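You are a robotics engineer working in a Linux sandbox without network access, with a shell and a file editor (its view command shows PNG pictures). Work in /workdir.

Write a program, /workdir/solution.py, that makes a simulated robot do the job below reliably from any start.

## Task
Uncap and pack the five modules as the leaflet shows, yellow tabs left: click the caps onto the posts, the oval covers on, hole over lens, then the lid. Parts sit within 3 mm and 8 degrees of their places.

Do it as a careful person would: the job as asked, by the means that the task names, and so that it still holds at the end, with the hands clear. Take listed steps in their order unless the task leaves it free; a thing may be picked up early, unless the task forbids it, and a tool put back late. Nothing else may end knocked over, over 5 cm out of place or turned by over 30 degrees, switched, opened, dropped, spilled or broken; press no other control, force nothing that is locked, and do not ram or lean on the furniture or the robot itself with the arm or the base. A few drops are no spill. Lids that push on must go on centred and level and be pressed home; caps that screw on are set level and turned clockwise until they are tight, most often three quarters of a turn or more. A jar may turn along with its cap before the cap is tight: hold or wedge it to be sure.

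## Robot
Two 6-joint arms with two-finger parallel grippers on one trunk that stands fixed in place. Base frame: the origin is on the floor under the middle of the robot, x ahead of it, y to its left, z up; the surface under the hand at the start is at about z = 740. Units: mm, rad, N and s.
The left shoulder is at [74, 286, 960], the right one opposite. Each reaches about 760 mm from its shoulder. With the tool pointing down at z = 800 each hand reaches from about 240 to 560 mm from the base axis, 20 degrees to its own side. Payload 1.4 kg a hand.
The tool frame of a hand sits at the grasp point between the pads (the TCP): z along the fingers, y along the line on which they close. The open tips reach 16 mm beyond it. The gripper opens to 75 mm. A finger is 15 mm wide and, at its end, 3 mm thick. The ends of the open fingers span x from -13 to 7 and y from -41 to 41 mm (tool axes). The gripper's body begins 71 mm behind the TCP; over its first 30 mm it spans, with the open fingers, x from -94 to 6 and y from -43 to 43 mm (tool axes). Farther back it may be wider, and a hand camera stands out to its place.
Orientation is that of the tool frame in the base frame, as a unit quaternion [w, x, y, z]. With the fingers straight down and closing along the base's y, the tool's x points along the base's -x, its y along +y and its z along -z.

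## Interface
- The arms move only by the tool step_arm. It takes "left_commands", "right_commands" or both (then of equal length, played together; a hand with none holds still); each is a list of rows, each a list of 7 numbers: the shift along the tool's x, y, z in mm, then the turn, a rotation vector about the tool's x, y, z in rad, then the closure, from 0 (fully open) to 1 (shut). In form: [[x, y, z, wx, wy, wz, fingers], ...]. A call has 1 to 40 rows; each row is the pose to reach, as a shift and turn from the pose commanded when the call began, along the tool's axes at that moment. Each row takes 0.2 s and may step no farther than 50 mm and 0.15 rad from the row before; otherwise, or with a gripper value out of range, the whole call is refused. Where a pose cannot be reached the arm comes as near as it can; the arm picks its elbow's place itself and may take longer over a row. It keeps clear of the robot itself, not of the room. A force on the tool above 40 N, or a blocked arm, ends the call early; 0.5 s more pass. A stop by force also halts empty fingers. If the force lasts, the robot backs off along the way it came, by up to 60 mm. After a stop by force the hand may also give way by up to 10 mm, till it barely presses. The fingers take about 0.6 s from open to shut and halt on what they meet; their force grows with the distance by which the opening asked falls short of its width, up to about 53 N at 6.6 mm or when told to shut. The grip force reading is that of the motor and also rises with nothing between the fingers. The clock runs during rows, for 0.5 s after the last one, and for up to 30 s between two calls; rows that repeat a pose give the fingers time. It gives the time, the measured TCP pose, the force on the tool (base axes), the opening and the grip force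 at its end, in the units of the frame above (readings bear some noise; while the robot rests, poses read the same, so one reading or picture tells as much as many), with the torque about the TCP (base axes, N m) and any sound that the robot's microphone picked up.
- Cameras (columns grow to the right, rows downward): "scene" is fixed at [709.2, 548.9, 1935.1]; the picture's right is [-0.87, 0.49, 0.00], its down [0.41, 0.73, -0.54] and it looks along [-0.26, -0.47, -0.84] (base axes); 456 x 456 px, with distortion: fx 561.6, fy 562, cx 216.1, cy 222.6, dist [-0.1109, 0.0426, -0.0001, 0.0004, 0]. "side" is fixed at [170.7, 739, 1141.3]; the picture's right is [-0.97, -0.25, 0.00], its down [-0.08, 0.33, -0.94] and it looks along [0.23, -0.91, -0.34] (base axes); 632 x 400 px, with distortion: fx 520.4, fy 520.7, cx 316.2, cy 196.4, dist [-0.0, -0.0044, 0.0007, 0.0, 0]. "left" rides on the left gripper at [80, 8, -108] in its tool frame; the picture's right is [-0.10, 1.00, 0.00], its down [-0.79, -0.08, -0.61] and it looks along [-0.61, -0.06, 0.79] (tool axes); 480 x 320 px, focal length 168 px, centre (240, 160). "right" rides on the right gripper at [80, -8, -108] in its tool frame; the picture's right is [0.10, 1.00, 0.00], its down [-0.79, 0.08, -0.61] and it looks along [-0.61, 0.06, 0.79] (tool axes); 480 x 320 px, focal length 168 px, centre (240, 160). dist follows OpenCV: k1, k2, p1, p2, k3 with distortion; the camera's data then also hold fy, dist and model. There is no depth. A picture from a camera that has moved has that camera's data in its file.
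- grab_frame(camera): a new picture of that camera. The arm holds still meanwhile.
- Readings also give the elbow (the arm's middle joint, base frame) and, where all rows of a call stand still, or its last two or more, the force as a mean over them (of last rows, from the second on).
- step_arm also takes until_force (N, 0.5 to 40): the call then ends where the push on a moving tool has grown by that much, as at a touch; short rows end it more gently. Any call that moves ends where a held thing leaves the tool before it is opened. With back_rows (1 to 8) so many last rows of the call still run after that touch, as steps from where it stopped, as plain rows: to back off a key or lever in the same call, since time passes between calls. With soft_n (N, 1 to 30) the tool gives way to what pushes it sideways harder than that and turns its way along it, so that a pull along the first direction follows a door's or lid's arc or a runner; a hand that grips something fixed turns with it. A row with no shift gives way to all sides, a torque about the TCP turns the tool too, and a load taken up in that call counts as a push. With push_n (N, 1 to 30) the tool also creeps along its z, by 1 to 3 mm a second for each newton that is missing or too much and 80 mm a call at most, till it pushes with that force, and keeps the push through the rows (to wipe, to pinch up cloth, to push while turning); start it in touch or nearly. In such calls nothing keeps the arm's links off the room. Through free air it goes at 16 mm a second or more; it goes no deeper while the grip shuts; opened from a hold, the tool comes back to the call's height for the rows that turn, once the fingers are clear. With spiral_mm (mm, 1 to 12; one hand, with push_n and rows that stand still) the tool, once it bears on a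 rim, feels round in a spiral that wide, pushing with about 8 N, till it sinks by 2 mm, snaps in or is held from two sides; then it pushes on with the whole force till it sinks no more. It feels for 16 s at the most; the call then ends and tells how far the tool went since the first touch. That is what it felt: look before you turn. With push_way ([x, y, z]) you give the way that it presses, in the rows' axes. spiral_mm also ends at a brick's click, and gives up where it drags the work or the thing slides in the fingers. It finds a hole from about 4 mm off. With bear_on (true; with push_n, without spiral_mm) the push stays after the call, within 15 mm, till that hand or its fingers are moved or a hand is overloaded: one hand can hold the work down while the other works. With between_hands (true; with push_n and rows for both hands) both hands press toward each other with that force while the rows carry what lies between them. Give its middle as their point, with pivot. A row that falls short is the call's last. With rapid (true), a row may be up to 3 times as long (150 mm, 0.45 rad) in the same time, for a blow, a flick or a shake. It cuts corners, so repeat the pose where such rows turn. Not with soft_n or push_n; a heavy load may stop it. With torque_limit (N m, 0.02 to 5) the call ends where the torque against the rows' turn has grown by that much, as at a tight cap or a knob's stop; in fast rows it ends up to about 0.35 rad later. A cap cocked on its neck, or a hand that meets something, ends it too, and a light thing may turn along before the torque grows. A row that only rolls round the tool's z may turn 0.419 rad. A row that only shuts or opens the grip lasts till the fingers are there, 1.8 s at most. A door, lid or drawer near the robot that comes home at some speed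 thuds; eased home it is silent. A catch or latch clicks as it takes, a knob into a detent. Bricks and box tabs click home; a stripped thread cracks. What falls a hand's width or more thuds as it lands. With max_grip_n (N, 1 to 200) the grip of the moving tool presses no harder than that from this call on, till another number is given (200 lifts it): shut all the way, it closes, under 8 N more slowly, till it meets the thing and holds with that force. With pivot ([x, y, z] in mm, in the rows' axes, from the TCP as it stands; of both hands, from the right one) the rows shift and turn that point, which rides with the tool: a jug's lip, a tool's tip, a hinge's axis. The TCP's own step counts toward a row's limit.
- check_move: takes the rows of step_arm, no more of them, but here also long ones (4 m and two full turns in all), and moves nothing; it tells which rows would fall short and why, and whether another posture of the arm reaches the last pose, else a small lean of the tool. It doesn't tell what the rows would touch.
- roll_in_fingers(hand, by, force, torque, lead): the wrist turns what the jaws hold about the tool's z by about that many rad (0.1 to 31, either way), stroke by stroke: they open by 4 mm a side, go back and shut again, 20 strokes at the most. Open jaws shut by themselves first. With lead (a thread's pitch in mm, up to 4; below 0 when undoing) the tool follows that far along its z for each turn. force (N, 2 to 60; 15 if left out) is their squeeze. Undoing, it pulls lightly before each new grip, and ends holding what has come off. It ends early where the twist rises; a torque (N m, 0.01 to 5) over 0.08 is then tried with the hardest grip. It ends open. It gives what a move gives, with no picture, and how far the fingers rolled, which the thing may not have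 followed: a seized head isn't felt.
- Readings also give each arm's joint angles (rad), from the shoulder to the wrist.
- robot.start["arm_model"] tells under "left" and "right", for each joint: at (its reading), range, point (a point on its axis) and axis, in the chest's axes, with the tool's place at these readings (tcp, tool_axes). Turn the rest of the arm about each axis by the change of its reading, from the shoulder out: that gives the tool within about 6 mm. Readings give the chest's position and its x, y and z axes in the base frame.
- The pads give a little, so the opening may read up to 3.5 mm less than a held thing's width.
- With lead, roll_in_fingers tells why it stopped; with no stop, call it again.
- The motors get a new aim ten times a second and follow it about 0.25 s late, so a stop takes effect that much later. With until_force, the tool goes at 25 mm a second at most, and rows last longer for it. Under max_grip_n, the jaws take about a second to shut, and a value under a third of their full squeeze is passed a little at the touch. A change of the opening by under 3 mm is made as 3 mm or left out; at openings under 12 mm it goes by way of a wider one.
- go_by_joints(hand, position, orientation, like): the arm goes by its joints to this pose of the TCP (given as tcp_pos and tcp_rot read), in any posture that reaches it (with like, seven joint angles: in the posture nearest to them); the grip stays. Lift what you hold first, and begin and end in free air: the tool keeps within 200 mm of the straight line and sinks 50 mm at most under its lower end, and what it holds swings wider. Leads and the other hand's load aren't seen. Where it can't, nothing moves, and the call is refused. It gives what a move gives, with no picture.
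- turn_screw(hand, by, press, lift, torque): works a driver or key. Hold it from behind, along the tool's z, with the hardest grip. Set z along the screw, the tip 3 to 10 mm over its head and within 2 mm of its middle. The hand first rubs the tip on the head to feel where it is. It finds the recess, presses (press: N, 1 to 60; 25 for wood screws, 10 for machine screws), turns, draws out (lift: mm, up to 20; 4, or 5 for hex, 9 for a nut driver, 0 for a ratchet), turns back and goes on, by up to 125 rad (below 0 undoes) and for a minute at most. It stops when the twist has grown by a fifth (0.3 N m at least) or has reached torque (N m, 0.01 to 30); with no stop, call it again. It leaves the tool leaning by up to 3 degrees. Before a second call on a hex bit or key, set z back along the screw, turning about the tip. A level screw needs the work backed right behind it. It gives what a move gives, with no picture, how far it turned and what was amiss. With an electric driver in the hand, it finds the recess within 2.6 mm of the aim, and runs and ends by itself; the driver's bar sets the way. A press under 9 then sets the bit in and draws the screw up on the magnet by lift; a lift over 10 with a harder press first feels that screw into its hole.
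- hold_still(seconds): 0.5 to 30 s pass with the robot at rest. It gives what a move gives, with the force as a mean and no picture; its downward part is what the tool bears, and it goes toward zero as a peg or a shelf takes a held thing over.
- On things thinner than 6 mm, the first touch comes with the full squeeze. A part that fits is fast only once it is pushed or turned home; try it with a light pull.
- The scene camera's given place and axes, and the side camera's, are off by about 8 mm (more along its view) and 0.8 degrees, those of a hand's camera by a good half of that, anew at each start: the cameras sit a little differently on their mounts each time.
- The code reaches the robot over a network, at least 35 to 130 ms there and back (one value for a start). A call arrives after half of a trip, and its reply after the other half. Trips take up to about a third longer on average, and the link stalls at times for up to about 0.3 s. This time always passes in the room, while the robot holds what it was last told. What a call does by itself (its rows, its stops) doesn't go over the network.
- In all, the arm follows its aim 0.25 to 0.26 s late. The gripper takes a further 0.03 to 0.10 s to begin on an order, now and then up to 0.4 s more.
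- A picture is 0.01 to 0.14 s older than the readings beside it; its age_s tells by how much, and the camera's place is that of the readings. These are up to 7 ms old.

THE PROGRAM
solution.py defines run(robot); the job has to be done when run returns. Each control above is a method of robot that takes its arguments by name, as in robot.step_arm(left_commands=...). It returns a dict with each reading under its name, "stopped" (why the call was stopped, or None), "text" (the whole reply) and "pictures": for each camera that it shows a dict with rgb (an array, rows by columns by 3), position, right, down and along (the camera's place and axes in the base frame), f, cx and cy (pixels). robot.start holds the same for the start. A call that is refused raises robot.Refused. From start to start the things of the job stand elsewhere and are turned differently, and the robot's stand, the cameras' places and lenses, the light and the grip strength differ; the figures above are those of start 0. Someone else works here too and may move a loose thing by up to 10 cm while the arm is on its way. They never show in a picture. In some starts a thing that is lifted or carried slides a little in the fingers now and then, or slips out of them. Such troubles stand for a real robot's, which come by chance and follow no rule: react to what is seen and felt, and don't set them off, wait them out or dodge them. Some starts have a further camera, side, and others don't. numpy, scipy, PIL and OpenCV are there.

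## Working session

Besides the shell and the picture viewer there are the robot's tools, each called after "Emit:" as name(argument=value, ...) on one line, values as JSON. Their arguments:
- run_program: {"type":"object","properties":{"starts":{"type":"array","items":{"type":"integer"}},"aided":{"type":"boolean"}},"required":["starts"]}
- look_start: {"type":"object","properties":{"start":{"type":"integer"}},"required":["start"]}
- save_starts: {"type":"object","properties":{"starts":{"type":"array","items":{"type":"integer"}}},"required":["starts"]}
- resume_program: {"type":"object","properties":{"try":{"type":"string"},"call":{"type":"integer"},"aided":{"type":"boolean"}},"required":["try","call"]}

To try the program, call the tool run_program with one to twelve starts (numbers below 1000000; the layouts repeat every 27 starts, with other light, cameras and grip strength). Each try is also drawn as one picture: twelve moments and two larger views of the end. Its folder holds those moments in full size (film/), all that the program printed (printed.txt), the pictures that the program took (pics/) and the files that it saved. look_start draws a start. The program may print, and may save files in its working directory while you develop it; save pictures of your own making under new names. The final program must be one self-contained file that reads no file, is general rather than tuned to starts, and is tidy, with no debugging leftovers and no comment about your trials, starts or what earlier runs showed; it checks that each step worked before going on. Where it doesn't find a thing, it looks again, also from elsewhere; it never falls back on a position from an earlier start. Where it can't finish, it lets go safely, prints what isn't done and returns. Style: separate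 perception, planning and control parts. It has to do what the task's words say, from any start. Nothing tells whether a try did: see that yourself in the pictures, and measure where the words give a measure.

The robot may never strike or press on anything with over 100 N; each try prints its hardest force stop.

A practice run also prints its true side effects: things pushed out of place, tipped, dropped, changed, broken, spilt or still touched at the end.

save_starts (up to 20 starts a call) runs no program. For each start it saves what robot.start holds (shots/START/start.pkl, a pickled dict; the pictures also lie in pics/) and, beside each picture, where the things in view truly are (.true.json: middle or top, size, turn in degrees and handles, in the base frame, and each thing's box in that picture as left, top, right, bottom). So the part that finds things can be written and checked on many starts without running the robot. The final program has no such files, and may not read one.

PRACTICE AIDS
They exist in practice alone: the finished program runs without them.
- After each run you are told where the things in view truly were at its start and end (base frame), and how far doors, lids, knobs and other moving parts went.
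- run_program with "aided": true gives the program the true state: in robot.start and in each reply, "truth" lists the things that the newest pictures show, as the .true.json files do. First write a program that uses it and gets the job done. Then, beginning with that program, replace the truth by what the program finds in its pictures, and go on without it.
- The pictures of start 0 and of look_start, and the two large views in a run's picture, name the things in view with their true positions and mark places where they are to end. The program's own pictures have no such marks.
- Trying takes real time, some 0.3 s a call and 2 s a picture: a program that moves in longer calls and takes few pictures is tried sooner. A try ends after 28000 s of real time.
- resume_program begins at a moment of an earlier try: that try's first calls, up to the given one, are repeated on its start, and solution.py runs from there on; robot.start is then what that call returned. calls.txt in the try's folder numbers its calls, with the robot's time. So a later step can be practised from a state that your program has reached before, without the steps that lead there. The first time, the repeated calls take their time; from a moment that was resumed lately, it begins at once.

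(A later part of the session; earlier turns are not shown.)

```bash
cd /workdir; cat src/b_shapes.py; cat lib.py r10.py r12.py lidv.py src/z_dev.py
```

```text
# ======================================================================================
# Shapes of the things, each in its own frame with z = 0 at its foot
# ======================================================================================

GREY, BLUE, VALUE, RED, GOLD = range(5)       # the picture channel in which an outline shows best
DARK, BRIGHT, EITHER = 1, -1, 0       # how the inside of an outline compares with the outside


def rounded_box(half_x, half_y, radius, spacing, centre=(0.0, 0.0)):
    """Points and outward normals, anticlockwise round a box with round corners."""
    points, normals = [], []
    for k in range(4):
        turn = rotation([0, 0, k * np.pi / 2])[:2, :2]
        a, b = ((half_x, half_y), (half_y, half_x))[k % 2]
        count = int(round(2 * (b - radius) / spacing))
        for y in (b - radius) * ((2 * np.arange(count) + 1) / max(count, 1) - 1):
            points.append(turn @ [a, y])
            normals.append(turn[:, 0])
        count = int(round(radius * np.pi / 2 / spacing))
        for angle in (np.arange(count) + 0.5) / max(count, 1) * np.pi / 2:
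            normal = np.array([np.cos(angle), np.sin(angle)])
            points.append(turn @ ([a - radius, b - radius] + radius * normal))
            normals.append(turn @ normal)
    return np.array(points) + centre, np.array(normals)


def circle(radius, spacing, centre=(0.0, 0.0)):
    return rounded_box(radius, radius, radius, spacing, centre)


def polygon(corners, spacing):
    points, normals = [], []
    for a, b in zip(np.array(corners), np.roll(corners, -1, axis=0)):
        length = np.linalg.norm(b - a)
        count = max(1, int(round(length / spacing)))
        points += [a + (b - a) * (k + 0.5) / count for k in range(count)]
        normals += [np.array([b[1] - a[1], a[0] - b[0]]) / length] * count
    return np.array(points), np.array(normals)


def stack(line, rings):
    """The points of a closed line at several heights; rings are pairs of inset and height."""
    xy, normals = line
    return np.array([np.column_stack([xy - inset * normals, np.full(len(xy), height)]) for inset, height in rings])


def box_corners(low, high):
    return np.array(list(itertools.product(*zip(low, high))), float)


class Part:
    """Anything that shows edges: edges(eye) gives their points, tangents, channels and polarities."""

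    channel, polarity = VALUE, DARK

    def edges(self, eye):
        points, tangents = self.outline(eye)
        return points, tangents, np.full(len(points), self.channel), np.full(len(points), self.polarity)


class Rim(Part):
    """The outline of a low prism, seen from above; with far_side, only that of its top."""

    def __init__(self, line, low, high, channel, polarity, far_side=False):
        (self.xy, self.normal), self.low, self.high = line, low, high
        self.channel, self.polarity, self.far_side = channel, polarity, far_side
        self.corners = stack(line, [(0, low), (0, high)]).reshape(-1, 3)

    def outline(self, eye):
        far = ((self.xy - eye[:2]) * self.normal).sum(1) > 0
        points = np.column_stack([self.xy, np.where(far, self.high, self.low)])
        keep = far | (not self.far_side)
        return points[keep], np.cross(UP, np.column_stack([self.normal, 0 * far]))[keep]


class Mark(Rim):
    """A flat outline, which shows only on the side that it faces."""

    def __init__(self, line, height, channel, polarity, facing=1):
        super().__init__(line, height, height, channel, polarity)
        self.facing = facing

    def outline(self, eye):
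        points, tangents = super().outline(eye)
        keep = self.facing * (eye[2] - self.high) > 0.25 * np.linalg.norm(points - eye, axis=1)
        return points[keep], self.facing * tangents[keep]


class Solid(Part):
    """A convex body; its outline is the hull of its corners as seen from the eye."""

    def __init__(self, corners, count=44, channel=VALUE, polarity=DARK):
        self.corners, self.count = np.reshape(corners, (-1, 3)), count
        self.channel, self.polarity = channel, polarity

    def flatten(self, eye, points):
        ahead = self.corners.mean(0) - eye
        right = np.cross(ahead, [0.31, 0.53, 0.79])
        axes = np.array([right, np.cross(right, ahead), ahead])
        local = (points - eye) @ (axes / np.linalg.norm(axes, axis=1, keepdims=True)).T
        return (np.linalg.norm(ahead) * local[:, :2] / np.maximum(local[:, 2:], 5.0)).astype(np.float32)

    def outline(self, eye):
        flat = self.flatten(eye, self.corners)
        order = cv2.convexHull(flat, returnPoints=False)[:, 0]
        order = np.r_[order, order[0]]
        way = np.r_[0, np.cumsum(np.linalg.norm(np.diff(flat[order], axis=0), axis=1))]
        places = np.interp((np.arange(self.count) + 0.5) / self.count * way[-1], way, np.arange(len(way)))
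        a, b = self.corners[order[places.astype(int)]], self.corners[order[places.astype(int) + 1]]
        return a + (b - a) * (places % 1)[:, None], (b - a) / np.linalg.norm(b - a, axis=1, keepdims=True)

    def overlaps(self, eye, points, margin=0.8):
        hull = cv2.convexHull(self.flatten(eye, self.corners))
        return np.array([cv2.pointPolygonTest(hull, (float(x), float(y)), True) > -margin
                         for x, y in self.flatten(eye, points)], bool)


class Sunk(Solid):
    """A body in a pocket. The pocket is dark, so the outline shows only against the flange."""

    def __init__(self, corners, flange):
        super().__init__(corners, 70)
        self.flange = flange

    def outline(self, eye):
        points, tangents = super().outline(eye)
        behind = eye + (points - eye) * (eye[2] - self.flange) / (eye[2] - points[:, 2:])
        keep = (Block(np.eye(4), POCKET_HALF, POCKET_HALF, 40, 8.2).distance(behind + UP) > 1.5) & (points[:, 2] > self.flange)
        return points[keep], tangents[keep]


class Shape:
    """Parts that belong together; of several solids, only the common outline counts."""

    def __init__(self, *parts):
        self.parts = parts
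        self.corners = np.vstack([part.corners for part in parts])

    def edges(self, eye):
        solids = [part for part in self.parts if isinstance(part, Solid)]
        found = []
        for part in self.parts:
            edges = part.edges(eye)
            for other in solids if part in solids else ():
                if other is not part:
                    free = ~other.overlaps(eye, edges[0])
                    edges = [values[free] for values in edges]
            found.append(edges)
        return [np.concatenate(values) for values in zip(*found)]


class Placed:
    """A shape at a pose within another frame."""

    def __init__(self, shape, frame):
        self.shape, self.frame = shape, frame
        self.corners = apply(frame, shape.corners)

    def edges(self, eye):
        points, tangents, channel, polarity = self.shape.edges(apply(inverse(self.frame), eye))
        return apply(self.frame, points), tangents @ self.frame[:3, :3].T, channel, polarity


class Fingers(Part):
    """The outline of both fingers in the tool frame, as the hand's own camera sees it."""

    OUTER = np.column_stack([np.full(11, 6.0),
                             [1.99, 3.64, 5.01, 6.43, 7.54, 9.93, 12.47, 14.97, 17.06, 19.15, 20.83],
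                             [16.6, 10.1, 2.1, -5.9, -11.9, -17.9, -23.9, -29.9, -34.9, -39.9, -43.9]])
    INNER = np.array([(2.12, -0.39, 16.1), (-9.08, -0.12, 10.1), (-17.67, 0.23, 2.1), (-24.58, 0.59, -5.9),
                      (-32.8, 1.04, -15.9), (-40.98, 1.49, -25.9)])
    TIP = np.array([5.0, 1.2, 16.2])

    def __init__(self, width):
        self.width = width

    def outline(self, eye):
        points, tangents = [], []
        for side in (-1, 1):
            for line, sense in ((self.OUTER, -side), (self.INNER, side)):
                line = (line + [0, self.width / 2, 0]) * [1, side, 1]
                for a, b in zip(line[:-1], line[1:]):
                    points += [a + (b - a) * (k + 0.5) / 4 for k in range(4)]
                    tangents += [sense * (b - a) / np.linalg.norm(b - a)] * 4
            points.append((self.TIP + [0, self.width / 2, 0]) * [1, side, 1])
            tangents.append([0.0, -1.0, 0.0])
        return np.array(points), np.array(tangents)


def gripper_hulls(width):
    """Convex pieces of the gripper, in the tool frame, for a given opening."""
    tip = [(6.6, 0, 16), (6.6, 2, 16), (-7, 0, 16), (-7, 2, 16)]
    middle = [(6.6, 0, -13), (6.6, 7.2, -13), (-28, 0, -13), (-28, 4, -13)]
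    root = [(6.6, 0, -70), (6.6, 23, -70), (6.6, 22, -48), (-94, 0, -66), (-94, 12, -70), (-52, 0, -45)]
    hulls = [(np.array(piece, float) + [0, width / 2, 0]) * [1, side, 1]
             for side in (-1, 1) for piece in (tip + middle, middle + root)]
    half = max(45.0, width / 2 + 23)
    return hulls + [box_corners((-94, -half, -100), (6.6, half, -63))]


class Block:
    """An upright box with round corners, as an obstacle."""

    def __init__(self, frame, half_x, half_y, height, radius=0.0):
        self.centre = frame @ pose([0, 0, height / 2])
        self.half, self.radius = np.array([half_x, half_y, height / 2]), radius

    @property
    def corners(self):
        return apply(self.centre, box_corners(-self.half, self.half))

    def distance(self, points):
        beyond = np.abs((points - self.centre[:3, 3]) @ self.centre[:3, :3]) - self.half
        flat = beyond[..., :2] + self.radius
        sideways = np.linalg.norm(np.maximum(flat, 0), axis=-1) + np.minimum(flat.max(-1), 0) - self.radius
        upward = beyond[..., 2]
        return np.hypot(np.maximum(sideways, 0), np.maximum(upward, 0)) + np.minimum(np.maximum(sideways, upward), 0)


class Hollowed(Block):
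    """A block with others cut out of it."""

    def __init__(self, block, hollows):
        self.block, self.hollows = block, hollows

    def distance(self, points):
        return np.max([self.block.distance(points)] + [-hollow.distance(points) for hollow in self.hollows], axis=0)


class Kind:
    """A sort of thing: how it looks, how big it is, and where and how hard it is gripped."""

    def __init__(self, name, shape, size, height, period, low, squeeze, waist=None, steepest=46, seated=None):
        self.name, self.shape, self.height = name, shape, height
        self.seated = seated or shape   # how it looks in its seat
        self.size = size                # half length, half width and corner radius of its footprint
        self.waist = waist or size      # the same where the pads take it
        self.period = period            # the turn after which it looks the same, 0 if it is round
        self.low = low                  # the height of the finger tips' lowest corner
        self.squeeze = squeeze
        self.steepest = steepest * DEG  # how far the fingers may lean
        self.long = size[0] > 50
        self.oval = self.waist[0] < self.waist[1]

    def width(self, grips):
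        """Its width between the pads, for poses of the tool in its frame."""
        above, below = (2 * (np.abs(grips[..., :2, 1]) @ [half_x - radius, half_y - radius] + radius)
                        for half_x, half_y, radius in (self.waist, self.size))
        return np.where(grips[..., 2, 2] < 0, above, below)

    def askew(self, grips):
        """The angle by which an oval thing turns between the pads, till its flat sides lie against them."""
        return self.oval * (grips[..., 2, 2] < 0) * wrap(np.arctan2(grips[..., 1, 1], grips[..., 0, 1]), np.pi)

    def squared(self, grips):
        """The grips as they will be once the thing has settled between the pads."""
        if self.long:
            turn = np.cross(grips[..., :3, 1] * np.sign(grips[..., 1:2, 1]), [0, 1, 0])
            return pose(grips[..., :3, 3], rotation(turn) @ grips[..., :3, :3])
        return pose(axes=rotation(-self.askew(grips)[..., None] * UP)) @ grips


TABLE_Z = 740.0
TURN = 2 * np.pi
HALF_TURN = flat_pose(0, 0, 0, np.pi)
COVER_FLIP = pose([0, 0, 10.3], rotation([0, np.pi, 0]))

PLATE_TOP, POST_PITCH, POCKET_PITCH, POCKET_HALF = 10.0, 45.0, 33.6, 14.8
NEST = flat_pose(-75.0, 0, PLATE_TOP, np.pi / 2)
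POSTS = [pose([0, POST_PITCH * k, PLATE_TOP]) for k in range(-2, 3)]
POST_HEIGHT, CAP_ON_POST, CAP_ON_MODULE = 17.9, 11.7, 11.0
POCKET_FLOOR, COVER_ON_MODULE, LID_ON_BLISTER = 1.0, 12.0, 5.5
BRACKET_CORNERS = np.array([(-22.5, 71), (-17.62, 71), (-17.62, 85.02), (17.62, 85.02),
                            (17.62, 71), (22.5, 71), (22.5, 89.9), (-22.5, 89.9)])
BRACKETS = Shape(*[Rim(polygon(side * BRACKET_CORNERS + NEST[:2, 3], 5.0), PLATE_TOP, PLATE_TOP + 5, GREY, DARK)
                   for side in (-1, 1)])
PLATE_RIM = Rim(rounded_box(67.64, 118.62, 0, 12.0, (-41.25, 0)), 0, PLATE_TOP, GREY, BRIGHT, far_side=True)
POST = Solid(stack(circle(12.62, 1.6), [(4.1, 17.85), (1.88, 15.6), (0, 9.1), (0, 0)]), 30, BLUE)
BARE_PLATE = Shape(PLATE_RIM, BRACKETS, *[Placed(POST, frame) for frame in POSTS])

CAP_BODY = stack(circle(12.29, 1.6), [(2.54, 10.6), (0.23, 6.4), (0, 5.0), (0, 0)])
CAP_DISC = Mark(circle(6.79, 2.0), 10.6, GREY, BRIGHT)
CAPPED_BODY = stack(circle(12.75, 1.6), [(2.75, 21.6), (0.44, 17.4), (0, 0)])
MODULE_BASE = stack(circle(12.5, 1.6), [(1.1, 10.5), (0, 7.8), (0, 0)])
MODULE_HEAD = Solid(stack(rounded_box(6.66, 10.3, 6.66, 1.6), [(0, 19.75), (0, 9)]))
CONTACTS = Mark(rounded_box(5.65, 3.08, 0, 1.4), 0, GOLD, BRIGHT, facing=-1)
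TAB = np.array([-12.3, -4.4, 8.5])
COVER_BODY = Solid(stack(rounded_box(8.55, 12.55, 8.55, 1.6), [(1.0, 10.3), (0, 8.8), (0, 0)]))
COVER_RING = Mark(circle(4.41, 1.4, (0, -1.45)), 10.3, GREY, BRIGHT)
FLANGE = Mark(rounded_box(89.3, 21.95, 0, 6.0), 12, GREY, BRIGHT)
POCKETS = [flat_pose(POCKET_PITCH * k, 0, POCKET_FLOOR, np.pi) for k in range(-2, 3)]
POCKET_RIMS = [Mark(rounded_box(POCKET_HALF, POCKET_HALF, 8.2, 4.0, frame[:2, 3]), 12, GREY, DARK) for frame in POCKETS]

ROUND = (12.4, 12.4, 12.4)
CAP = Kind("cap", Shape(Solid(CAP_BODY), CAP_DISC), ROUND, 10.6, 0, 1.0, 35, steepest=31)
CAPPED = Kind("capped module", Shape(Solid(CAPPED_BODY), Mark(circle(6.89, 2.0), 21.6, GREY, BRIGHT)), ROUND, 21.6, 0, 11.5, 35,
              steepest=31)
MODULE = Kind("module", Shape(Solid(MODULE_BASE), MODULE_HEAD), ROUND, 19.75, TURN, 12.0, 20, waist=(7.0, 10.6, 7.0),
              seated=Sunk(MODULE_HEAD.corners, 11.0))
COVER = Kind("cover", Shape(COVER_BODY, COVER_RING), (8.55, 12.55, 8.55), 10.3, TURN, 2.5, 45, steepest=53,
             seated=Shape(Sunk(COVER_BODY.corners, -1.0), COVER_RING))
OVERTURNED_COVER = Kind("overturned cover", Placed(COVER.shape, COVER_FLIP), COVER.size, 10.3, np.pi, 4.0, 30)
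BLISTER = Kind("blister", Shape(FLANGE, *POCKET_RIMS), (89.3, 21.95, 0.0), 12.0, np.pi, 5.5, 15, steepest=36)
LID = Kind("lid", Mark(rounded_box(91.5, 24.0, 0, 4.0), 19.2, GREY, BRIGHT), (92.0, 24.4, 0.0), 19.2, np.pi, 4.0, 20,
           steepest=36, seated=Mark(rounded_box(91.5, 24.0, 0, 4.0), 19.2, GREY, EITHER))
LID_ENDS = Mark((grid([-91.5, 91.5], span(20, 2)), grid([-1, 1], np.zeros(21))), 19.2, GREY, BRIGHT)
LID_OVER_TRAY = Solid(stack(rounded_box(92.0, 24.5, 2.0, 1.5), [(1.9, 19.2), (0.6, 18.6), (0, 17.2), (0, 0)]), 160, RED)

TRAY_SIZES, TRAY_RIM, TRAY_FLOOR, TRAY_HEIGHT = [(119.5, 109.5), (119.5, 69.5)], 10.5, 8.0, 13.0
LEAFLET_HALF, LEAFLET_SLANT = 211.5, 303.0
LEAFLET_FACE = pose(axes=rotation([0, -60 * DEG, 0])) @ pose([LEAFLET_SLANT / 2, 0, 0])
LEAFLET = Placed(Mark(rounded_box(LEAFLET_SLANT / 2, LEAFLET_HALF, 0, 18.0), 0, GREY, BRIGHT), LEAFLET_FACE)
import glob,pickle
for _f in sorted(glob.glob('/workdir/src/[a-y]_*.py')): exec(compile(open(_f).read(),_f,'exec'))
np.set_printoptions(precision=2,suppress=True,linewidth=170)
from truth import *; from mont import mont
class _Pic(dict):
    def __getitem__(s,k):
        v=dict.__getitem__(s,k)
        return cv2.imdecode(np.frombuffer(v,np.uint8),1) if isinstance(v,bytes) else v
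def _load(run,name):
    p=sorted(glob.glob(f'/workdir/runs/{run}/{name}.pk?')+glob.glob(f'/workdir/runs/{run}*/{name}.pk?'),key=len)[0]; f=open(p,'rb')
    if p.endswith('l'): return pickle.load(f)
    out=[]
    try:
        while 1: out.append(pickle.load(f))
    except (EOFError,pickle.UnpicklingError): return out
def loadlog(run):
    L=_load(run,'log')
    for e in L:
        if e['reply'].get('pictures'): e['reply']['pictures']={k:_Pic(p) for k,p in e['reply']['pictures'].items()}
    return L
def logshot(e):
    (side,pic),=e['reply']['pictures'].items()
    if side not in e['arms']: return Shot(pic)
    a=e['arms'][side]; return Shot(pic,a['tool']@a['mount']).masked([apply(a['tool'],h) for h in gripper_hulls(a['width'])])
def crop(shot,centre,half=40,s=5,shapes=(),gamma=1.0):
    c=np.round(centre).astype(int); hx,hy=(half,half) if np.isscalar(half) else half
    im=cv2.getRectSubPix(shot.rgb,(2*hx+1,2*hy+1),(float(c[0]),float(c[1])))
    im=cv2.resize(255*(im/255)**gamma,None,fx=s,fy=s,interpolation=cv2.INTER_CUBIC).clip(0,255).astype(np.uint8)[...,::-1].copy()
    for k,(shape,T) in enumerate(shapes):
        P,t,_,_=shape.edges(apply(inverse(T),shot.eye)); uv=shot.edge_pixels(T,P,t)[0]
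        for u in uv[shot.sees(uv)]: cv2.circle(im,tuple((((u-c+[hx,hy]+.5)*s-.5)*16).clip(-1e5,1e5).astype(int)),16,[(0,255,0),(255,0,255),(255,255,0)][k%3],-1,cv2.LINE_AA,4)
    return im
def shape_ba(make,p,ps,views,iters=4,reach=(3,2,1.5,1.5),faint=5,verbose=True):
    """views: list of [shot,pose,spread,expected]"""
    p=np.array(p,float); p0=p.copy(); ps=np.array(ps,float)
    for it in range(iters):
        sh0=make(p); shs=[make(p+1e-3*np.eye(len(p))[k]) for k in range(len(p))]
        H=np.diag(1/ps**2); g=(p-p0)/ps**2; allr=[]; shares=[]
        for v in views:
            shot,T,sp,ex=v[:4]; f=fit_shape(shot,sh0,T,sp,ex,reaches=(reach[min(it,len(reach)-1)],1.5),faintest=faint); v[1]=T=f.pose; shares.append(f.share)
            eye=apply(inverse(T),shot.eye); P,t,ch,po=sh0.edges(eye); uv,n,_=shot.edge_pixels(T,P,t); seen=shot.sees(uv)
            off=np.zeros(len(uv)); h=np.zeros(len(uv))
            for k in np.unique(ch[seen]):
                m=seen&(ch==k); off[m],h[m]=find_edges(shot.channels[k],uv[m],n[m],reach[min(it,len(reach)-1)],po[m])
            w=(h>faint)*np.minimum(1,h/(3*faint))/(1+(off/.8)**2)**2/.4**2
            Js=[]
            for s in shs:
                Q=s.edges(eye)[0]; d=((shot.project(apply(T,Q))-uv)*n).sum(1)/1e-3 if len(Q)==len(P) else np.zeros(len(P)); Js.append(np.where(abs(d)<20,d,0))
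            Js=np.array(Js).T
            Jp=np.array([((shot.project(apply(T@step_pose(1e-4*e),P))-uv)*n).sum(1)/1e-4 for e in np.eye(6)]).T
            A=Jp.T@(Jp*w[:,None])+np.diag(1/np.square(sp)); B=Js.T@(Jp*w[:,None]); gp=Jp.T@(w*-off)+pose_step(inverse(ex)@T)/np.square(sp)
            H=H+Js.T@(Js*w[:,None])-B@np.linalg.solve(A,B.T); g=g+Js.T@(w*-off)-B@np.linalg.solve(A,gp); allr.append(off[h>faint])
        p=p-np.linalg.solve(H,g)
        if verbose and it in(0,iters-1): print(it,p,'mad %.2f share %.2f'%(1.48*np.median(abs(np.concatenate(allr))),np.mean(shares)))
    if verbose: print('  sd',np.sqrt(np.diag(np.linalg.inv(H))))
    return p
def show_views(views,shape,n=24,half=30,s=4,cols=6,gamma=.6,out='v/a.png',step=1):
    mont([crop(v[0],v[0].project(apply(v[1],shape.corners.mean(0))),half,s,[(shape,v[1])],gamma) for v in views[::step][:n]],cols,out)
def last_pics(run,n=6,cols=2,s=1.5,skip=0,box=None,gamma=1.,out='v/a.png'):
    P=[e for e in loadlog(run) if e['name']=='grab_frame']; P=P[len(P)-n-skip:len(P)-skip]; ims=[]
    for e in P:
        (k,p),=e['reply']['pictures'].items(); im=p['rgb'][...,::-1]
        if box and k in('left','right'): im=im[box[1]:box[3],box[0]:box[2]]; f=s
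        else: f=s*((box[2]-box[0]) if box else 480)/im.shape[1]
        ims.append(cv2.resize((255*(im/255.)**gamma).astype(np.uint8),None,fx=f,fy=f,interpolation=cv2.INTER_CUBIC))
    mont(ims,cols,out,['%d %s'%(e['n'],e['args']['camera']) for e in P])
def hand_shots(run,skip=16):
    return [(e,logshot(e)) for e in [e for e in loadlog(run) if e['name']=='grab_frame' and e['args']['camera'] in('left','right')][skip:]]
def tpose(t): return flat_pose(*t['centre'][:2],t['foot_top_z'][0],t['yaw']*DEG)
def vis(sh,shape,T):
    P=shape.edges(apply(inverse(T),sh.eye))[0]; W=apply(T,P); return (sh.sees(sh.project(W))&(apply(inverse(sh.camera),W)[:,2]>30)).mean()
import sys as _s, types as _t
_m=_t.ModuleType('sol'); _s.modules['sol']=_m
def _kind(name): return next(v for v in globals().values() if isinstance(v, Kind) and v.name == name)
for _k,_v in list(globals().items()):
    if isinstance(_v,type) or _k=='_kind': setattr(_m,_k,_v)
def loadfits(run):
    Lg={e['n']:e for e in loadlog(run)}; F=_load(run,'fits')
    class D(dict):
        def shot(s):
            e=Lg[s['n']]; (k,p),=e['reply']['pictures'].items(); sh=Shot(p,s['camera']); sh.hidden=np.unpackbits(s['hidden'])[:sh.hidden.size].reshape(sh.hidden.shape); return sh
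        def truth(s): return Lg[s['n']]['reply'].get('truth',[])
    return [D(f) for f in F if f['n'] in Lg and Lg[f['n']]['name']=='grab_frame']
def show_fits(F,half=30,s=5,cols=6,gamma=.6,start=False):
    ims=[]
    for f in F:
        sh=f.shot(); ims.append(crop(sh,sh.project(apply(f['pose'],f['shape'].corners.mean(0))),half,s,[(f['shape'],f['pose'])]+([(f['shape'],f['start'])] if start else []),gamma))
    mont(ims,cols,'v/a.png',['%d %.2f %d'%(f['n'],f['share'],f['matched']) for f in F])
def ck(run,n):
    return pickle.load(open(glob.glob(f'/workdir/runs/{run}*/ck{n}.pkl')[0],'rb'))[0]
def dbg(*a): print(*a)
def show(*a): pass
def checkpoint(*a,**k): pass
from lib import *
ims=[];lab=[]
for run in ('045_start12','045_start11','045_start2','045_start0','045_start1','045_start16'):
    F=[f for f in loadfits(run) if f['by']=='refine' and f['shape'].corners.shape==LID_OVER_TRAY.corners.shape and np.allclose(f['shape'].corners,LID_OVER_TRAY.corners)]
    f=F[-1]; sh=f.shot(); print(run,f['n'],'%.2f'%f['share'],f['matched'],(inverse(f['expected'])@f['start'])[:3,3],(inverse(f['expected'])@f['pose'])[:3,3], [t['centre'] for t in f.truth() if 'lid' in t['name']])
    im=crop(sh,(240,112),(55,112),3.6,[(f['shape'],f['pose'])],1); ims.append(im); lab.append(run[9:])
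mont(ims,3,'v/a.png',lab)
import glob,re,sys
for f in sorted(glob.glob('runs/%s*/dev.txt'%(sys.argv[1] if len(sys.argv)>1 else '04[2345]'))):
    s=open(f).read()
    if 'gauged' not in s: continue
    s=s[s.rindex('gauged'):]
    g=re.search(r'gauged \[(.*?)\]',s)[1].split(); h=re.search(r'hovers \[(.*?)\]',s)
    P=re.findall(r'(snap)|push (\d+) \[(.*?)\] \[(.*?)\]',s)
    print(f[5:-8].ljust(13),'g',*g[:3],g[4],'| h',*(h[1].split()[:3] if h else []),'|',*[p[0] or '%s:%.0f:%.1f'%(p[1],float(p[2].split()[2]),float(p[3].split()[2])) for p in P])
from lib import *
import sys
ims=[];lab=[]
for run in sys.argv[1:]:
    ns=[int(l.split()[0]) for l in open(f'runs/{run}/dev.txt') if 'inspect' in l and ' lid ' in l]
    F=loadfits(run)
    for n in ns[-2:]:
        f=[f for f in F if f['n']==n and f['by']=='refine'][-1]; sh=f.shot()
        ims.append(crop(sh,sh.project(apply(f['pose'],[0,0,10])),(90,32),4,[],1.)); lab.append('%s %d'%(run[9:],n))
mont(ims,2,'v/a.png',lab)


import pickle, time
np.set_printoptions(precision=2, suppress=True, linewidth=170)
import collections as _c
LOG = _c.deque(maxlen=1); _log = open('log.pks', 'wb'); _fits = open('fits.pks', 'wb')
def _packed(e):
    r = e['reply']
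    if not r.get('pictures'): return e
    return {**e, 'reply': {**r, 'pictures': {k: {**p, 'rgb': cv2.imencode('.png', p['rgb'], [cv2.IMWRITE_PNG_COMPRESSION, 1])[1].tobytes()} for k, p in r['pictures'].items()}}}
_out = open('dev.txt', 'w')
def dbg(*a): print(*a, file=_out, flush=True)
_call = Link.call
def _logged(self, name, **k):
    r = _call(self, name, **k); _logged.n += 1
    LOG.append(dict(n=_logged.n, name=name, args=k, reply=r, arms={a.side: dict(tool=a.tool, mount=a.mount, q=a.q.copy(), aim=a.aim_q.copy(), width=a.width) for a in self.arms}, plate=self.arms[0].calibration.plate() if self.arms else None))
    pickle.dump(_packed(LOG[-1]), _log)
    extra = [l for l in r['text'].split('\n') if not l.startswith(('left_', 'right_', 'chest', 'time_s', 'taken', 'left joints', 'right joints', 'truth'))]
    if extra or r['stopped']: dbg('   #', _logged.n, name, r['stopped'], extra)
    return r
_logged.n = 0
Link.call = _logged
_TRUE = {'blister': 'blister strip', 'cap': 'round transport', 'capped module': 'sample', 'module': 'sample', 'cover': 'oval', 'overturned cover': 'oval', 'lid': 'blister lid'}
def show(hands, label, thing, arm=None):
    T = [t for t in LOG[-1]['reply'].get('truth', []) if t['name'].startswith(_TRUE.get(thing.kind.name, '?'))]
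    if arm: hands.carry_along()
    text = ''
    if T:
        mid = apply(thing.pose, [0, 0, {'blister': 6, 'lid': 9.75, 'cap': 5.4, 'cover': 5.15, 'overturned cover': 5.15}.get(thing.kind.name, 10)])
        t = min(T, key=lambda t: np.linalg.norm(mid - t['centre']))
        text = 'err %s yaw %.1f' % ((mid - t['centre']).round(1), wrap(yaw_of(thing.pose) - t.get('yaw', 0) * DEG, thing.kind.period or 1e-9) / DEG)
    dbg('   ', _logged.n, label, thing.kind.name, thing.place.round(1), 'yaw %.0f' % (yaw_of(thing.pose) / DEG), text, 'front %.2f' % thing.front if thing.kind in (MODULE, COVER) else '')
def _kind(name): return next(v for v in globals().values() if isinstance(v, Kind) and v.name == name)
Kind.__reduce__ = lambda self: (_kind, (self.name,))
def checkpoint(job, **v):
    link = job.link; robot, link.robot = link.robot, None
    pickle.dump((job, v), open('ck%d.pkl' % _logged.n, 'wb')); link.robot = robot; dbg('checkpoint', _logged.n, 'cpu %.0f' % time.process_time())
def restore(robot, run, n):
    import glob
    job, v = pickle.load(open(glob.glob(f'/workdir/runs/{run}*/ck{n}.pkl')[0], 'rb'))
    job.link.robot = robot; _logged.n = n
    return job
import sys as _sys, types as _types
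_m = _types.ModuleType('sol'); _sys.modules['sol'] = _m
for _k, _v in list(globals().items()):
    if isinstance(_v, type) and _v.__module__ == __name__: _v.__module__ = 'sol'; setattr(_m, _k, _v)
_kind.__module__ = 'sol'; _m._kind = _kind
_fit = fit_shape
def fit_shape(shot, shape, start, spread, expected=None, *a, **k):
    f = _fit(shot, shape, start, spread, expected, *a, **k)
    if _sys._getframe(1).f_code.co_name not in ('identify', 'find_mount'):
        pickle.dump(dict(n=_logged.n, camera=shot.camera, hidden=np.packbits(shot.hidden), shape=shape, start=start, spread=spread, expected=expected, pose=f.pose, share=f.share, matched=f.matched, by=_sys._getframe(1).f_code.co_name), _fits)
    return f
def save_log():
    _log.flush(); _fits.flush()
def load_ck(robot, run, n):
    job, v = pickle.load(open(f'/workdir/runs/{run}/ck{n}.pkl', 'rb'))
    job.link.robot = robot; _logged.n = n
    return job, v
def pair(near):
    T = LOG[-1]['reply'].get('truth', [])
    c, m = (min((t for t in T if t['name'].startswith(name)), key=lambda t: np.linalg.norm(t['centre'] - near), default=None) for name in ('oval', 'sample'))
    return '?' if not c or not m else 'true %s yaw %d %d tilt %s %s mod %s' % (np.subtract(c['centre'], m['centre']).astype(int), c['yaw'], m['yaw'], c['tilt'], m['tilt'], np.array(m['centre'], int))
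```

```bash
cd /workdir; cat src/c_vision.py
```

```text
# ======================================================================================
# Perception: pictures, and fitting shapes to them
# ======================================================================================

GAMMA = 2.2


def shade(light):
    """The picture's value for an amount of light."""
    return 255 * np.maximum(light, 0) ** (1 / GAMMA)


def sample(image, uv):
    """The image's values at any array of pixel positions."""
    flat = np.asarray(uv, np.float32).reshape(-1, 2)
    padded = np.zeros((-(-len(flat) // 1024) * 1024, 2), np.float32)
    padded[:len(flat)] = flat
    if not len(flat):
        return np.zeros(np.shape(uv)[:-1] + image.shape[2:], image.dtype)
    values = cv2.remap(image, padded.reshape(-1, 1024, 2), None, cv2.INTER_CUBIC, borderMode=cv2.BORDER_REPLICATE)
    return values.reshape((-1,) + image.shape[2:])[:len(flat)].reshape(np.shape(uv)[:-1] + image.shape[2:])


def picture_pose(picture):
    return pose(picture["position"], nearest_rotation(np.transpose([picture[k] for k in ("right", "down", "along")])))


class Shot:
    """A picture without distortion, the pose of its camera, and the pixels that are hidden."""

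    def __init__(self, picture, camera=None):
        self.camera = picture_pose(picture) if camera is None else camera
        self.focal = np.array([picture["f"], picture.get("fy", picture["f"])])
        self.centre = np.array([picture["cx"], picture["cy"]]) - 0.5
        rgb = np.ascontiguousarray(picture["rgb"], np.uint8)
        if "dist" in picture:
            matrix = np.array([[self.focal[0], 0, self.centre[0]], [0, self.focal[1], self.centre[1]], [0, 0, 1]])
            rgb = cv2.undistort(rgb, matrix, np.array(picture["dist"], float))
        self.rgb = rgb.astype(np.float32)
        light = (self.rgb / 255) ** GAMMA
        self.channels = [light.mean(2), light[..., 2].copy(), light.max(2), light[..., 0] - light[..., 1],
                         light[..., 1] - light[..., 2] + 0.005]
        self.hidden = np.zeros(rgb.shape[:2], np.uint8)
        self.blurred = {}

    def smooth(self, channel, blur):
        if (channel, blur) not in self.blurred:
            self.blurred[channel, blur] = cv2.GaussianBlur(np.log(shade(self.channels[channel]) + 15), (0, 0), blur)
        return self.blurred[channel, blur]

    @property
    def eye(self):
        return self.camera[:3, 3]

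    def pixels(self, local):
        return local[..., :2] / np.maximum(local[..., 2:], 0.1) * self.focal + self.centre

    def project(self, points):
        return self.pixels(apply(inverse(self.camera), points))

    def on_plane(self, uv, height):
        local = (np.asarray(uv, float) - self.centre) / self.focal
        rays = np.concatenate([local, np.ones(local.shape[:-1] + (1,))], -1) @ self.camera[:3, :3].T
        return self.eye + rays * (height - self.eye[2]) / np.minimum(rays[..., 2:], -1e-3)

    def masked(self, hulls, margin=2):
        """The same shot with these convex bodies hidden as well."""
        shot = Shot.__new__(Shot)
        shot.__dict__.update(self.__dict__)
        mask = np.zeros_like(self.hidden)
        for hull in hulls:
            local = apply(inverse(self.camera), hull)
            if local[:, 2].max() > 5:
                uv = np.round(np.clip(self.pixels(local), -4000, 4000)).astype(np.int32)
                cv2.fillConvexPoly(mask, cv2.convexHull(uv), 1)
        if margin:
            mask = cv2.dilate(mask, cv2.getStructuringElement(cv2.MORPH_ELLIPSE, (2 * margin + 1,) * 2))
        shot.hidden = self.hidden | mask
        return shot

    def sees(self, uv):
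        ij = np.round(uv).astype(int)
        size = np.array(self.hidden.shape[::-1])
        inside = ((ij >= 3) & (ij < size - 3)).all(-1)
        ij = np.clip(ij, 0, size - 1)
        return inside & (self.hidden[ij[..., 1], ij[..., 0]] == 0)

    def share_seen(self, shape, frame):
        points = shape.edges(apply(inverse(frame), self.eye))[0]
        return self.sees(self.project(apply(frame, points))).sum() / max(len(points), 1)

    def edge_pixels(self, frame, points, tangents):
        """Where edges of a thing at this pose (or these poses) lie, and their outward normals."""
        relative = inverse(self.camera) @ frame
        local = apply(relative, points)
        normal = np.cross(local, tangents @ np.swapaxes(relative[..., :3, :3], -1, -2))[..., :2]
        return self.pixels(local), normal / (np.linalg.norm(normal, axis=-1, keepdims=True) + 1e-9), local


def find_edges(image, uv, normals, reach, polarity):
    """The offset and the height of the clearest step in brightness along each normal."""
    offsets = np.arange(-reach - 1, reach + 1.01, 0.5)
    lines = uv[:, None] + offsets[:, None] * normals[:, None]
    sideways = (normals[:, ::-1] * [1, -1])[:, None]
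    profile = sample(image, np.stack([lines - sideways, lines, lines + sideways])).mean(0)
    slope, offsets = profile[:, 2:] - profile[:, :-2], offsets[1:-1]
    slope = np.where(polarity[:, None] == EITHER, np.abs(slope), slope * polarity[:, None])
    height = np.abs(shade(profile[:, 2:]) - shade(profile[:, :-2])) * (slope > 0)
    peak = np.zeros(slope.shape, bool)
    peak[:, 1:-1] = (slope[:, 1:-1] >= slope[:, :-2]) & (slope[:, 1:-1] > slope[:, 2:])
    merit = np.where(peak, height, 0) * np.exp(-0.5 * (offsets / reach) ** 2)
    k, rows = merit.argmax(1).clip(1, len(offsets) - 2), np.arange(len(uv))
    before, best, after = slope[rows, k - 1], slope[rows, k], slope[rows, k + 1]
    found = merit.max(1) > 0
    offset = offsets[k] + 0.25 * (before - after) / np.minimum(before - 2 * best + after, -1e-12)
    return np.where(found, offset, 0), np.where(found, height[rows, k], 0)


def contrast(shot, shape, frames, blur=1.2, limit=0.4):
    """For each pose, how well the shape's edges lie on steps in brightness."""
    eye = apply(inverse(frames[len(frames) // 2]), shot.eye)
    (points, tangents, channel, polarity), scores = shape.edges(eye), []
    for first in range(0, len(frames), 1000):
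        uv, normals, _ = shot.edge_pixels(frames[first:first + 1000], points, tangents)
        steps = np.zeros(uv.shape[:2], np.float32)
        for k in np.unique(channel):
            image = shot.smooth(k, blur)
            here, stride = uv[:, channel == k], normals[:, channel == k] * 1.3 * blur
            steps[:, channel == k] = sample(image, here + stride) - sample(image, here - stride)
        steps = np.clip(np.where(polarity == EITHER, np.abs(steps), steps * polarity), -limit, limit)
        seen = shot.sees(uv)
        scores.append((steps * seen).sum(1) / np.maximum(seen.sum(1), 0.5 * len(points) + 1))
    return np.concatenate(scores)


def best_pose(shot, shape, frames, **options):
    return frames[contrast(shot, shape, frames, **options).argmax()]


def search_near(shots, shape, frame, reach, turns=(0.0,), step=1.0, **options):
    """The best contrast of a shape that is shifted and turned on its floor, and its pose there."""
    shifts, found = pose(grid(span(reach, step), span(reach, step), [0])), []
    for turn in turns:
        frames = frame @ shifts @ flat_pose(0, 0, 0, turn)
        scores = np.mean([contrast(shot, shape, frames, **options) for shot in shots], axis=0)
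        found.append((scores.max(), frames[scores.argmax()]))
    return max(found, key=lambda pair: pair[0])


def slide_lid(shot, frame):
    """The pose of a lid whose sides are placed well, slid until its ends fit too."""
    steps = grid(span(102, 1.5), span(2, 1), [0])
    scores = sum(contrast(shot, shape, frame @ pose(steps), limit=0.1) for shape in (LID.shape, LID_ENDS))
    return frame @ pose(steps[(scores * (1 - np.abs(steps[:, 0]) / 600)).argmax()])


class Fit:
    """A shape's pose as found in a shot; information is about a step in the thing's own frame."""

    def __init__(self, frame, information, matched, visible):
        self.pose, self.information, self.matched = frame, information, matched
        self.share = matched / max(visible, 1)


def fit_shape(shot, shape, start, spread, expected=None, reaches=(4, 2.5, 1.5), faintest=5.0):
    """Move a shape from the start pose onto the picture's edges.

    spread holds the standard deviations, or the covariance, of a step from the expected pose, in
    the thing's frame. A slight bloom of all bright areas over the dark ones is allowed for.
    """
    expected = start if expected is None else expected
    prior = np.diag(1 / np.square(spread)) if np.ndim(spread) == 1 else np.linalg.inv(spread)
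    frame = start
    for reach in reaches:
        points, tangents, channel, polarity = shape.edges(apply(inverse(frame), shot.eye))
        uv, normals, _ = shot.edge_pixels(frame, points, tangents)
        seen = shot.sees(uv)
        offset, height = np.zeros(len(uv)), np.zeros(len(uv))
        for k in np.unique(channel[seen]):
            pick = seen & (channel == k)
            offset[pick], height[pick] = find_edges(shot.channels[k], uv[pick], normals[pick], reach, polarity[pick])
        target = uv + offset[:, None] * normals
        clear = (height > faintest) * np.minimum(1, height / (3 * faintest))
        for scale in np.array([0.6, 0.4, 0.3, 0.3]) * reach:
            relative = inverse(shot.camera) @ frame
            local = apply(relative, points)
            error = ((shot.pixels(local) - target) * normals).sum(1)
            depth = np.maximum(local[:, 2:], 5.0)
            across = normals * shot.focal / depth
            pull = np.column_stack([across, -(across * local[:, :2] / depth).sum(1)]) @ relative[:3, :3]
            jacobian = np.hstack([pull, np.cross(points, pull)])
            weight = clear / (1 + (error / scale) ** 2) ** 2 / 0.4 ** 2
            bloom = weight * polarity / np.sqrt(weight @ polarity ** 2 + 0.15 ** -2)
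            weighted = jacobian.T * weight - np.outer(jacobian.T @ bloom, bloom)
            information = weighted @ jacobian
            gradient = weighted @ error + prior @ pose_step(inverse(expected) @ frame)
            frame = frame @ step_pose(-np.linalg.solve(information + prior, gradient))
    return Fit(frame, information, int(((clear > 0) & (np.abs(error) < 0.7)).sum()), int(seen.sum()))


def find_mount(picture, tool):
    """The hand camera's true pose in the tool frame, from the outline of the open fingers."""
    nominal = inverse(tool) @ picture_pose(picture)
    shot = Shot(picture, np.eye(4))
    expected = inverse(nominal)
    fingers = Fingers(75.0)
    start = best_pose(shot, fingers, pose(grid(span(10, 2), span(10, 2), span(20, 4))) @ expected, blur=1.5)
    fit = fit_shape(shot, fingers, start, [6, 6, 6, 0.006, 0.006, 0.006], expected, (4, 3, 2, 1.5))
    return inverse(fit.pose), fit.share


def blobs(mask, smallest):
    count, _, stats, centres = cv2.connectedComponentsWithStats(mask.astype(np.uint8))
    return [(centres[k], stats[k, 4]) for k in range(1, count) if stats[k, 4] >= smallest]


def yellowness(rgb):
    red, green, blue = np.moveaxis(rgb, -1, 0)
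    return (np.minimum(red, 1.15 * green) - blue) / (red + 20)


def guess_plate(shots):
    """The plate's rough pose, from its row of five yellow posts, or None."""
    row = POST_PITCH * np.arange(-2, 3)
    best, best_score = None, 2.5
    for shot in shots:
        found = [shot.on_plane(uv, TABLE_Z + 17)[:2] for uv, _ in blobs(yellowness(shot.rgb) > 0.42, 15)]
        found = np.array([xy for xy in found if 200 < xy[0] < 750 and abs(xy[1]) < 450]).reshape(-1, 2)
        for a, b in itertools.permutations(found, 2):
            gaps = round(np.linalg.norm(b - a) / POST_PITCH)
            along = (b - a) / np.linalg.norm(b - a)
            if not 2 <= gaps <= 4 or along[1] < 0.7:
                continue
            posts = a + (row[:, None] - row[0]) * (b - a) / (gaps * POST_PITCH)
            miss = np.linalg.norm(posts[:, None] - found, axis=2).min(1)
            score = np.exp(-(miss / 8) ** 2).sum() - abs(np.linalg.norm(b - a) / gaps - POST_PITCH) / 10
            if score > best_score:
                best, best_score = flat_pose(*posts[2], TABLE_Z, np.arctan2(-along[0], along[1])), score
    return best


def search_plate(shot, shape, expected):
    """The plate's pose in a shot whose camera may be off by several degrees."""
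    frame = expected
    for turn, roll, depth, step, blur in ((0.26, 0.12, 0.0, 0.02, 2.5), (0.03, 0.06, 24.0, 0.01, 1.5)):
        steps = grid([0], [0], span(depth, 8.0), span(turn, step), span(turn, step), span(roll, 2 * step))
        frame = best_pose(shot, shape, shot.camera @ step_pose(steps) @ inverse(shot.camera) @ frame, blur=blur)
    return fit_shape(shot, shape, frame, [20, 20, 20, 0.1, 0.1, 0.1], reaches=(7, 5, 3, 2, 1.5))


class Map:
    """A grid on a level plane, onto which shots are laid."""

    CELL = 2.0

    def __init__(self, low, high, height):
        xs, ys = (np.arange(a, b, self.CELL) for a, b in zip(low, high))
        self.points = grid(xs, ys, [height]).reshape(len(xs), len(ys), 3)

    def lay(self, shot, image):
        """The image's values on the grid, and where the shot has a fair view of it."""
        uv = shot.project(self.points)
        rays = shot.eye - self.points
        return sample(image, uv), shot.sees(uv) & (rays[..., 2] > 0.4 * np.linalg.norm(rays, axis=-1))

    def slopes(self, shots, channel, faint):
        """The direction of the sharp steps in brightness that the shots agree on."""
        total, count = 0.0, 0.5
        for shot in shots:
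            image, seen = self.lay(shot, shot.smooth(channel, 0.5))
            image = cv2.GaussianBlur(image, (0, 0), 1.2)
            slope = np.stack(np.gradient(image), -1)
            broad = np.linalg.norm(cv2.GaussianBlur(slope, (0, 0), 4.0), axis=-1, keepdims=True)
            seen = cv2.erode(seen.astype(np.uint8), np.ones((5, 5)))[..., None]
            total = total + seen * slope / (np.linalg.norm(slope, axis=-1, keepdims=True) + broad + faint)
            count = count + seen
        return (total / count).astype(np.float32)

    def match(self, shots, half, channel, faint, holes=(), border=0.0):
        """The best place, away from the border, for a bright rectangle with dark holes, and how well it shows."""
        slopes = self.slopes(shots, channel, faint)
        xy, normals = rounded_box(*half, 0, self.CELL)
        ends = np.abs(normals[:, 0]) > 0.5
        weights = np.where(ends, 0.4 / ends.sum(), 0.6 / (~ends).sum()) / (1 + bool(holes))
        for hole in holes:
            xy, normals = np.vstack([xy, hole.xy]), np.vstack([normals, -hole.normal])
            weights = np.r_[weights, np.full(len(hole.xy), 0.5 / len(holes) / len(hole.xy))]
        allowed = np.minimum(self.points - self.points[0, 0], self.points[-1, -1] - self.points)[..., :2].min(-1) >= border
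        size, found = int(np.hypot(*half) / self.CELL) + 2, []
        for yaw in np.arange(0, np.pi, 1.5 * DEG):
            turn = rotation(yaw * UP)[:2, :2]
            kernel = np.zeros((2 * size + 1, 2 * size + 1, 2), np.float32)
            cells = np.round(xy @ turn.T / self.CELL).astype(int) + size
            np.add.at(kernel, tuple(cells.T), -weights[:, None] * normals @ turn.T)
            score = allowed * sum(cv2.filter2D(slopes[..., k], -1, kernel[..., k], borderType=cv2.BORDER_CONSTANT) for k in (0, 1))
            x, y, _ = self.points.reshape(-1, 3)[score.argmax()]
            found.append((float(score.max()), x, y, yaw))
        score, x, y, yaw = max(found)
        return score, flat_pose(x, y, TABLE_Z, yaw)

    def dark_spots(self, shot):
        """The middles of dark patches of the size of a module or a cover."""
        image, seen = self.lay(shot, shade(shot.channels[VALUE]))
        around = cv2.medianBlur(np.clip(image, 0, 255).astype(np.uint8), 41)
        dark = cv2.morphologyEx((image < 0.68 * around).astype(np.uint8), cv2.MORPH_CLOSE, np.ones((3, 3)))
        dark = cv2.morphologyEx(dark * seen, cv2.MORPH_OPEN, np.ones((3, 3)))
        return [self.points[int(round(row)), int(round(column))] for (column, row), area in blobs(dark, 25) if area < 420]


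def match(shot, shape, start):
    """How well a small thing that stands near this pose shows, and its fit."""
    fit = fit_shape(shot, shape, start, [3, 3, 1, 1e-3, 1e-3, 0.3], reaches=(2, 1.5))
    return contrast(shot, shape, fit.pose[None], blur=0.6, limit=0.6)[0] * fit.share ** 2, fit


def tab_turn(shot, frame):
    """By how much a module's pose has to be turned for the yellow tab to be where it shows; None if it does not."""
    turns = np.arange(-np.pi, np.pi, 2 * DEG)
    frames = frame @ pose(axes=rotation(turns[:, None] * UP))
    points = apply(frames, TAB + grid([-0.3], span(3, 1.5), [-1.5, -0.5, 0.5]))
    uv, rays = shot.project(points), shot.eye - points.mean(1)
    facing = (frames[:, :3, 0] * rays).sum(1) < 0.25 * np.linalg.norm(rays, axis=1)
    yellow = yellowness(sample(shot.rgb, uv))
    scores = (yellow - np.median(yellow)).mean(1) * facing
    best = scores.argmax()
    return turns[best] - 1.5 * DEG if scores[best] > 0.15 and shot.sees(uv[best]).mean() > 0.7 else None


def track_tab(shot, frame):
    """The pose of a module that has slid in its pocket, from its yellow tab; None if that does not show."""
    point = apply(frame, TAB)
    uv = shot.project(point) + grid(span(8, 0.4), span(8, 0.4)) * shot.focal / np.linalg.norm(shot.eye - point)
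    red, green, blue = (np.maximum(sample(shot.rgb, uv), 1).T / 255) ** GAMMA
    yellow = red + green - blue * np.median((red + green) / blue)
    weights = np.clip(yellow / yellow.max() - 0.25, 0, 0.35)
    head = sample(shot.rgb, shot.project(apply(frame, grid([-3, 0, 3], [-5, 0, 5], [13, 18])))).mean(1)
    bright = np.percentile(red + green, 90)
    if yellow.max() < 0.13 * bright or not 25 < np.count_nonzero(weights) < 260 or 2 * (np.median(head) / 255) ** GAMMA > 0.16 * bright:
        return None
    return shifted(frame, shot.on_plane(weights @ uv / weights.sum(), point[2]) - point)


def turn_about_tab(shot, frame):
    """The pose of a module whose tab is placed well, turned so that its head fits too; None if that does not show."""
    turns = span(36 * DEG, DEG)
    frames = frame @ pose(TAB, rotation(turns[:, None] * UP)) @ pose(-TAB)
    scores = contrast(shot, MODULE.seated, frames, blur=0.6, limit=1.0)
    return frames[max(scores.argmax() - 1, 0)] if scores.max() > 0.25 else None


def ring_evidence(shot, frame):
    """Above zero if a cover's white ring, which lies off its middle, is where the pose has it; below if opposite."""
    outline = fit_shape(shot, COVER_BODY, frame, [2, 2, 1, 1e-3, 1e-3, 0.1], reaches=(2, 1.5))
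    rings = contrast(shot, COVER_RING, np.array([outline.pose, outline.pose @ HALF_TURN]), blur=0.6, limit=1.0)
    return (rings[0] - rings[1]) * outline.share
```

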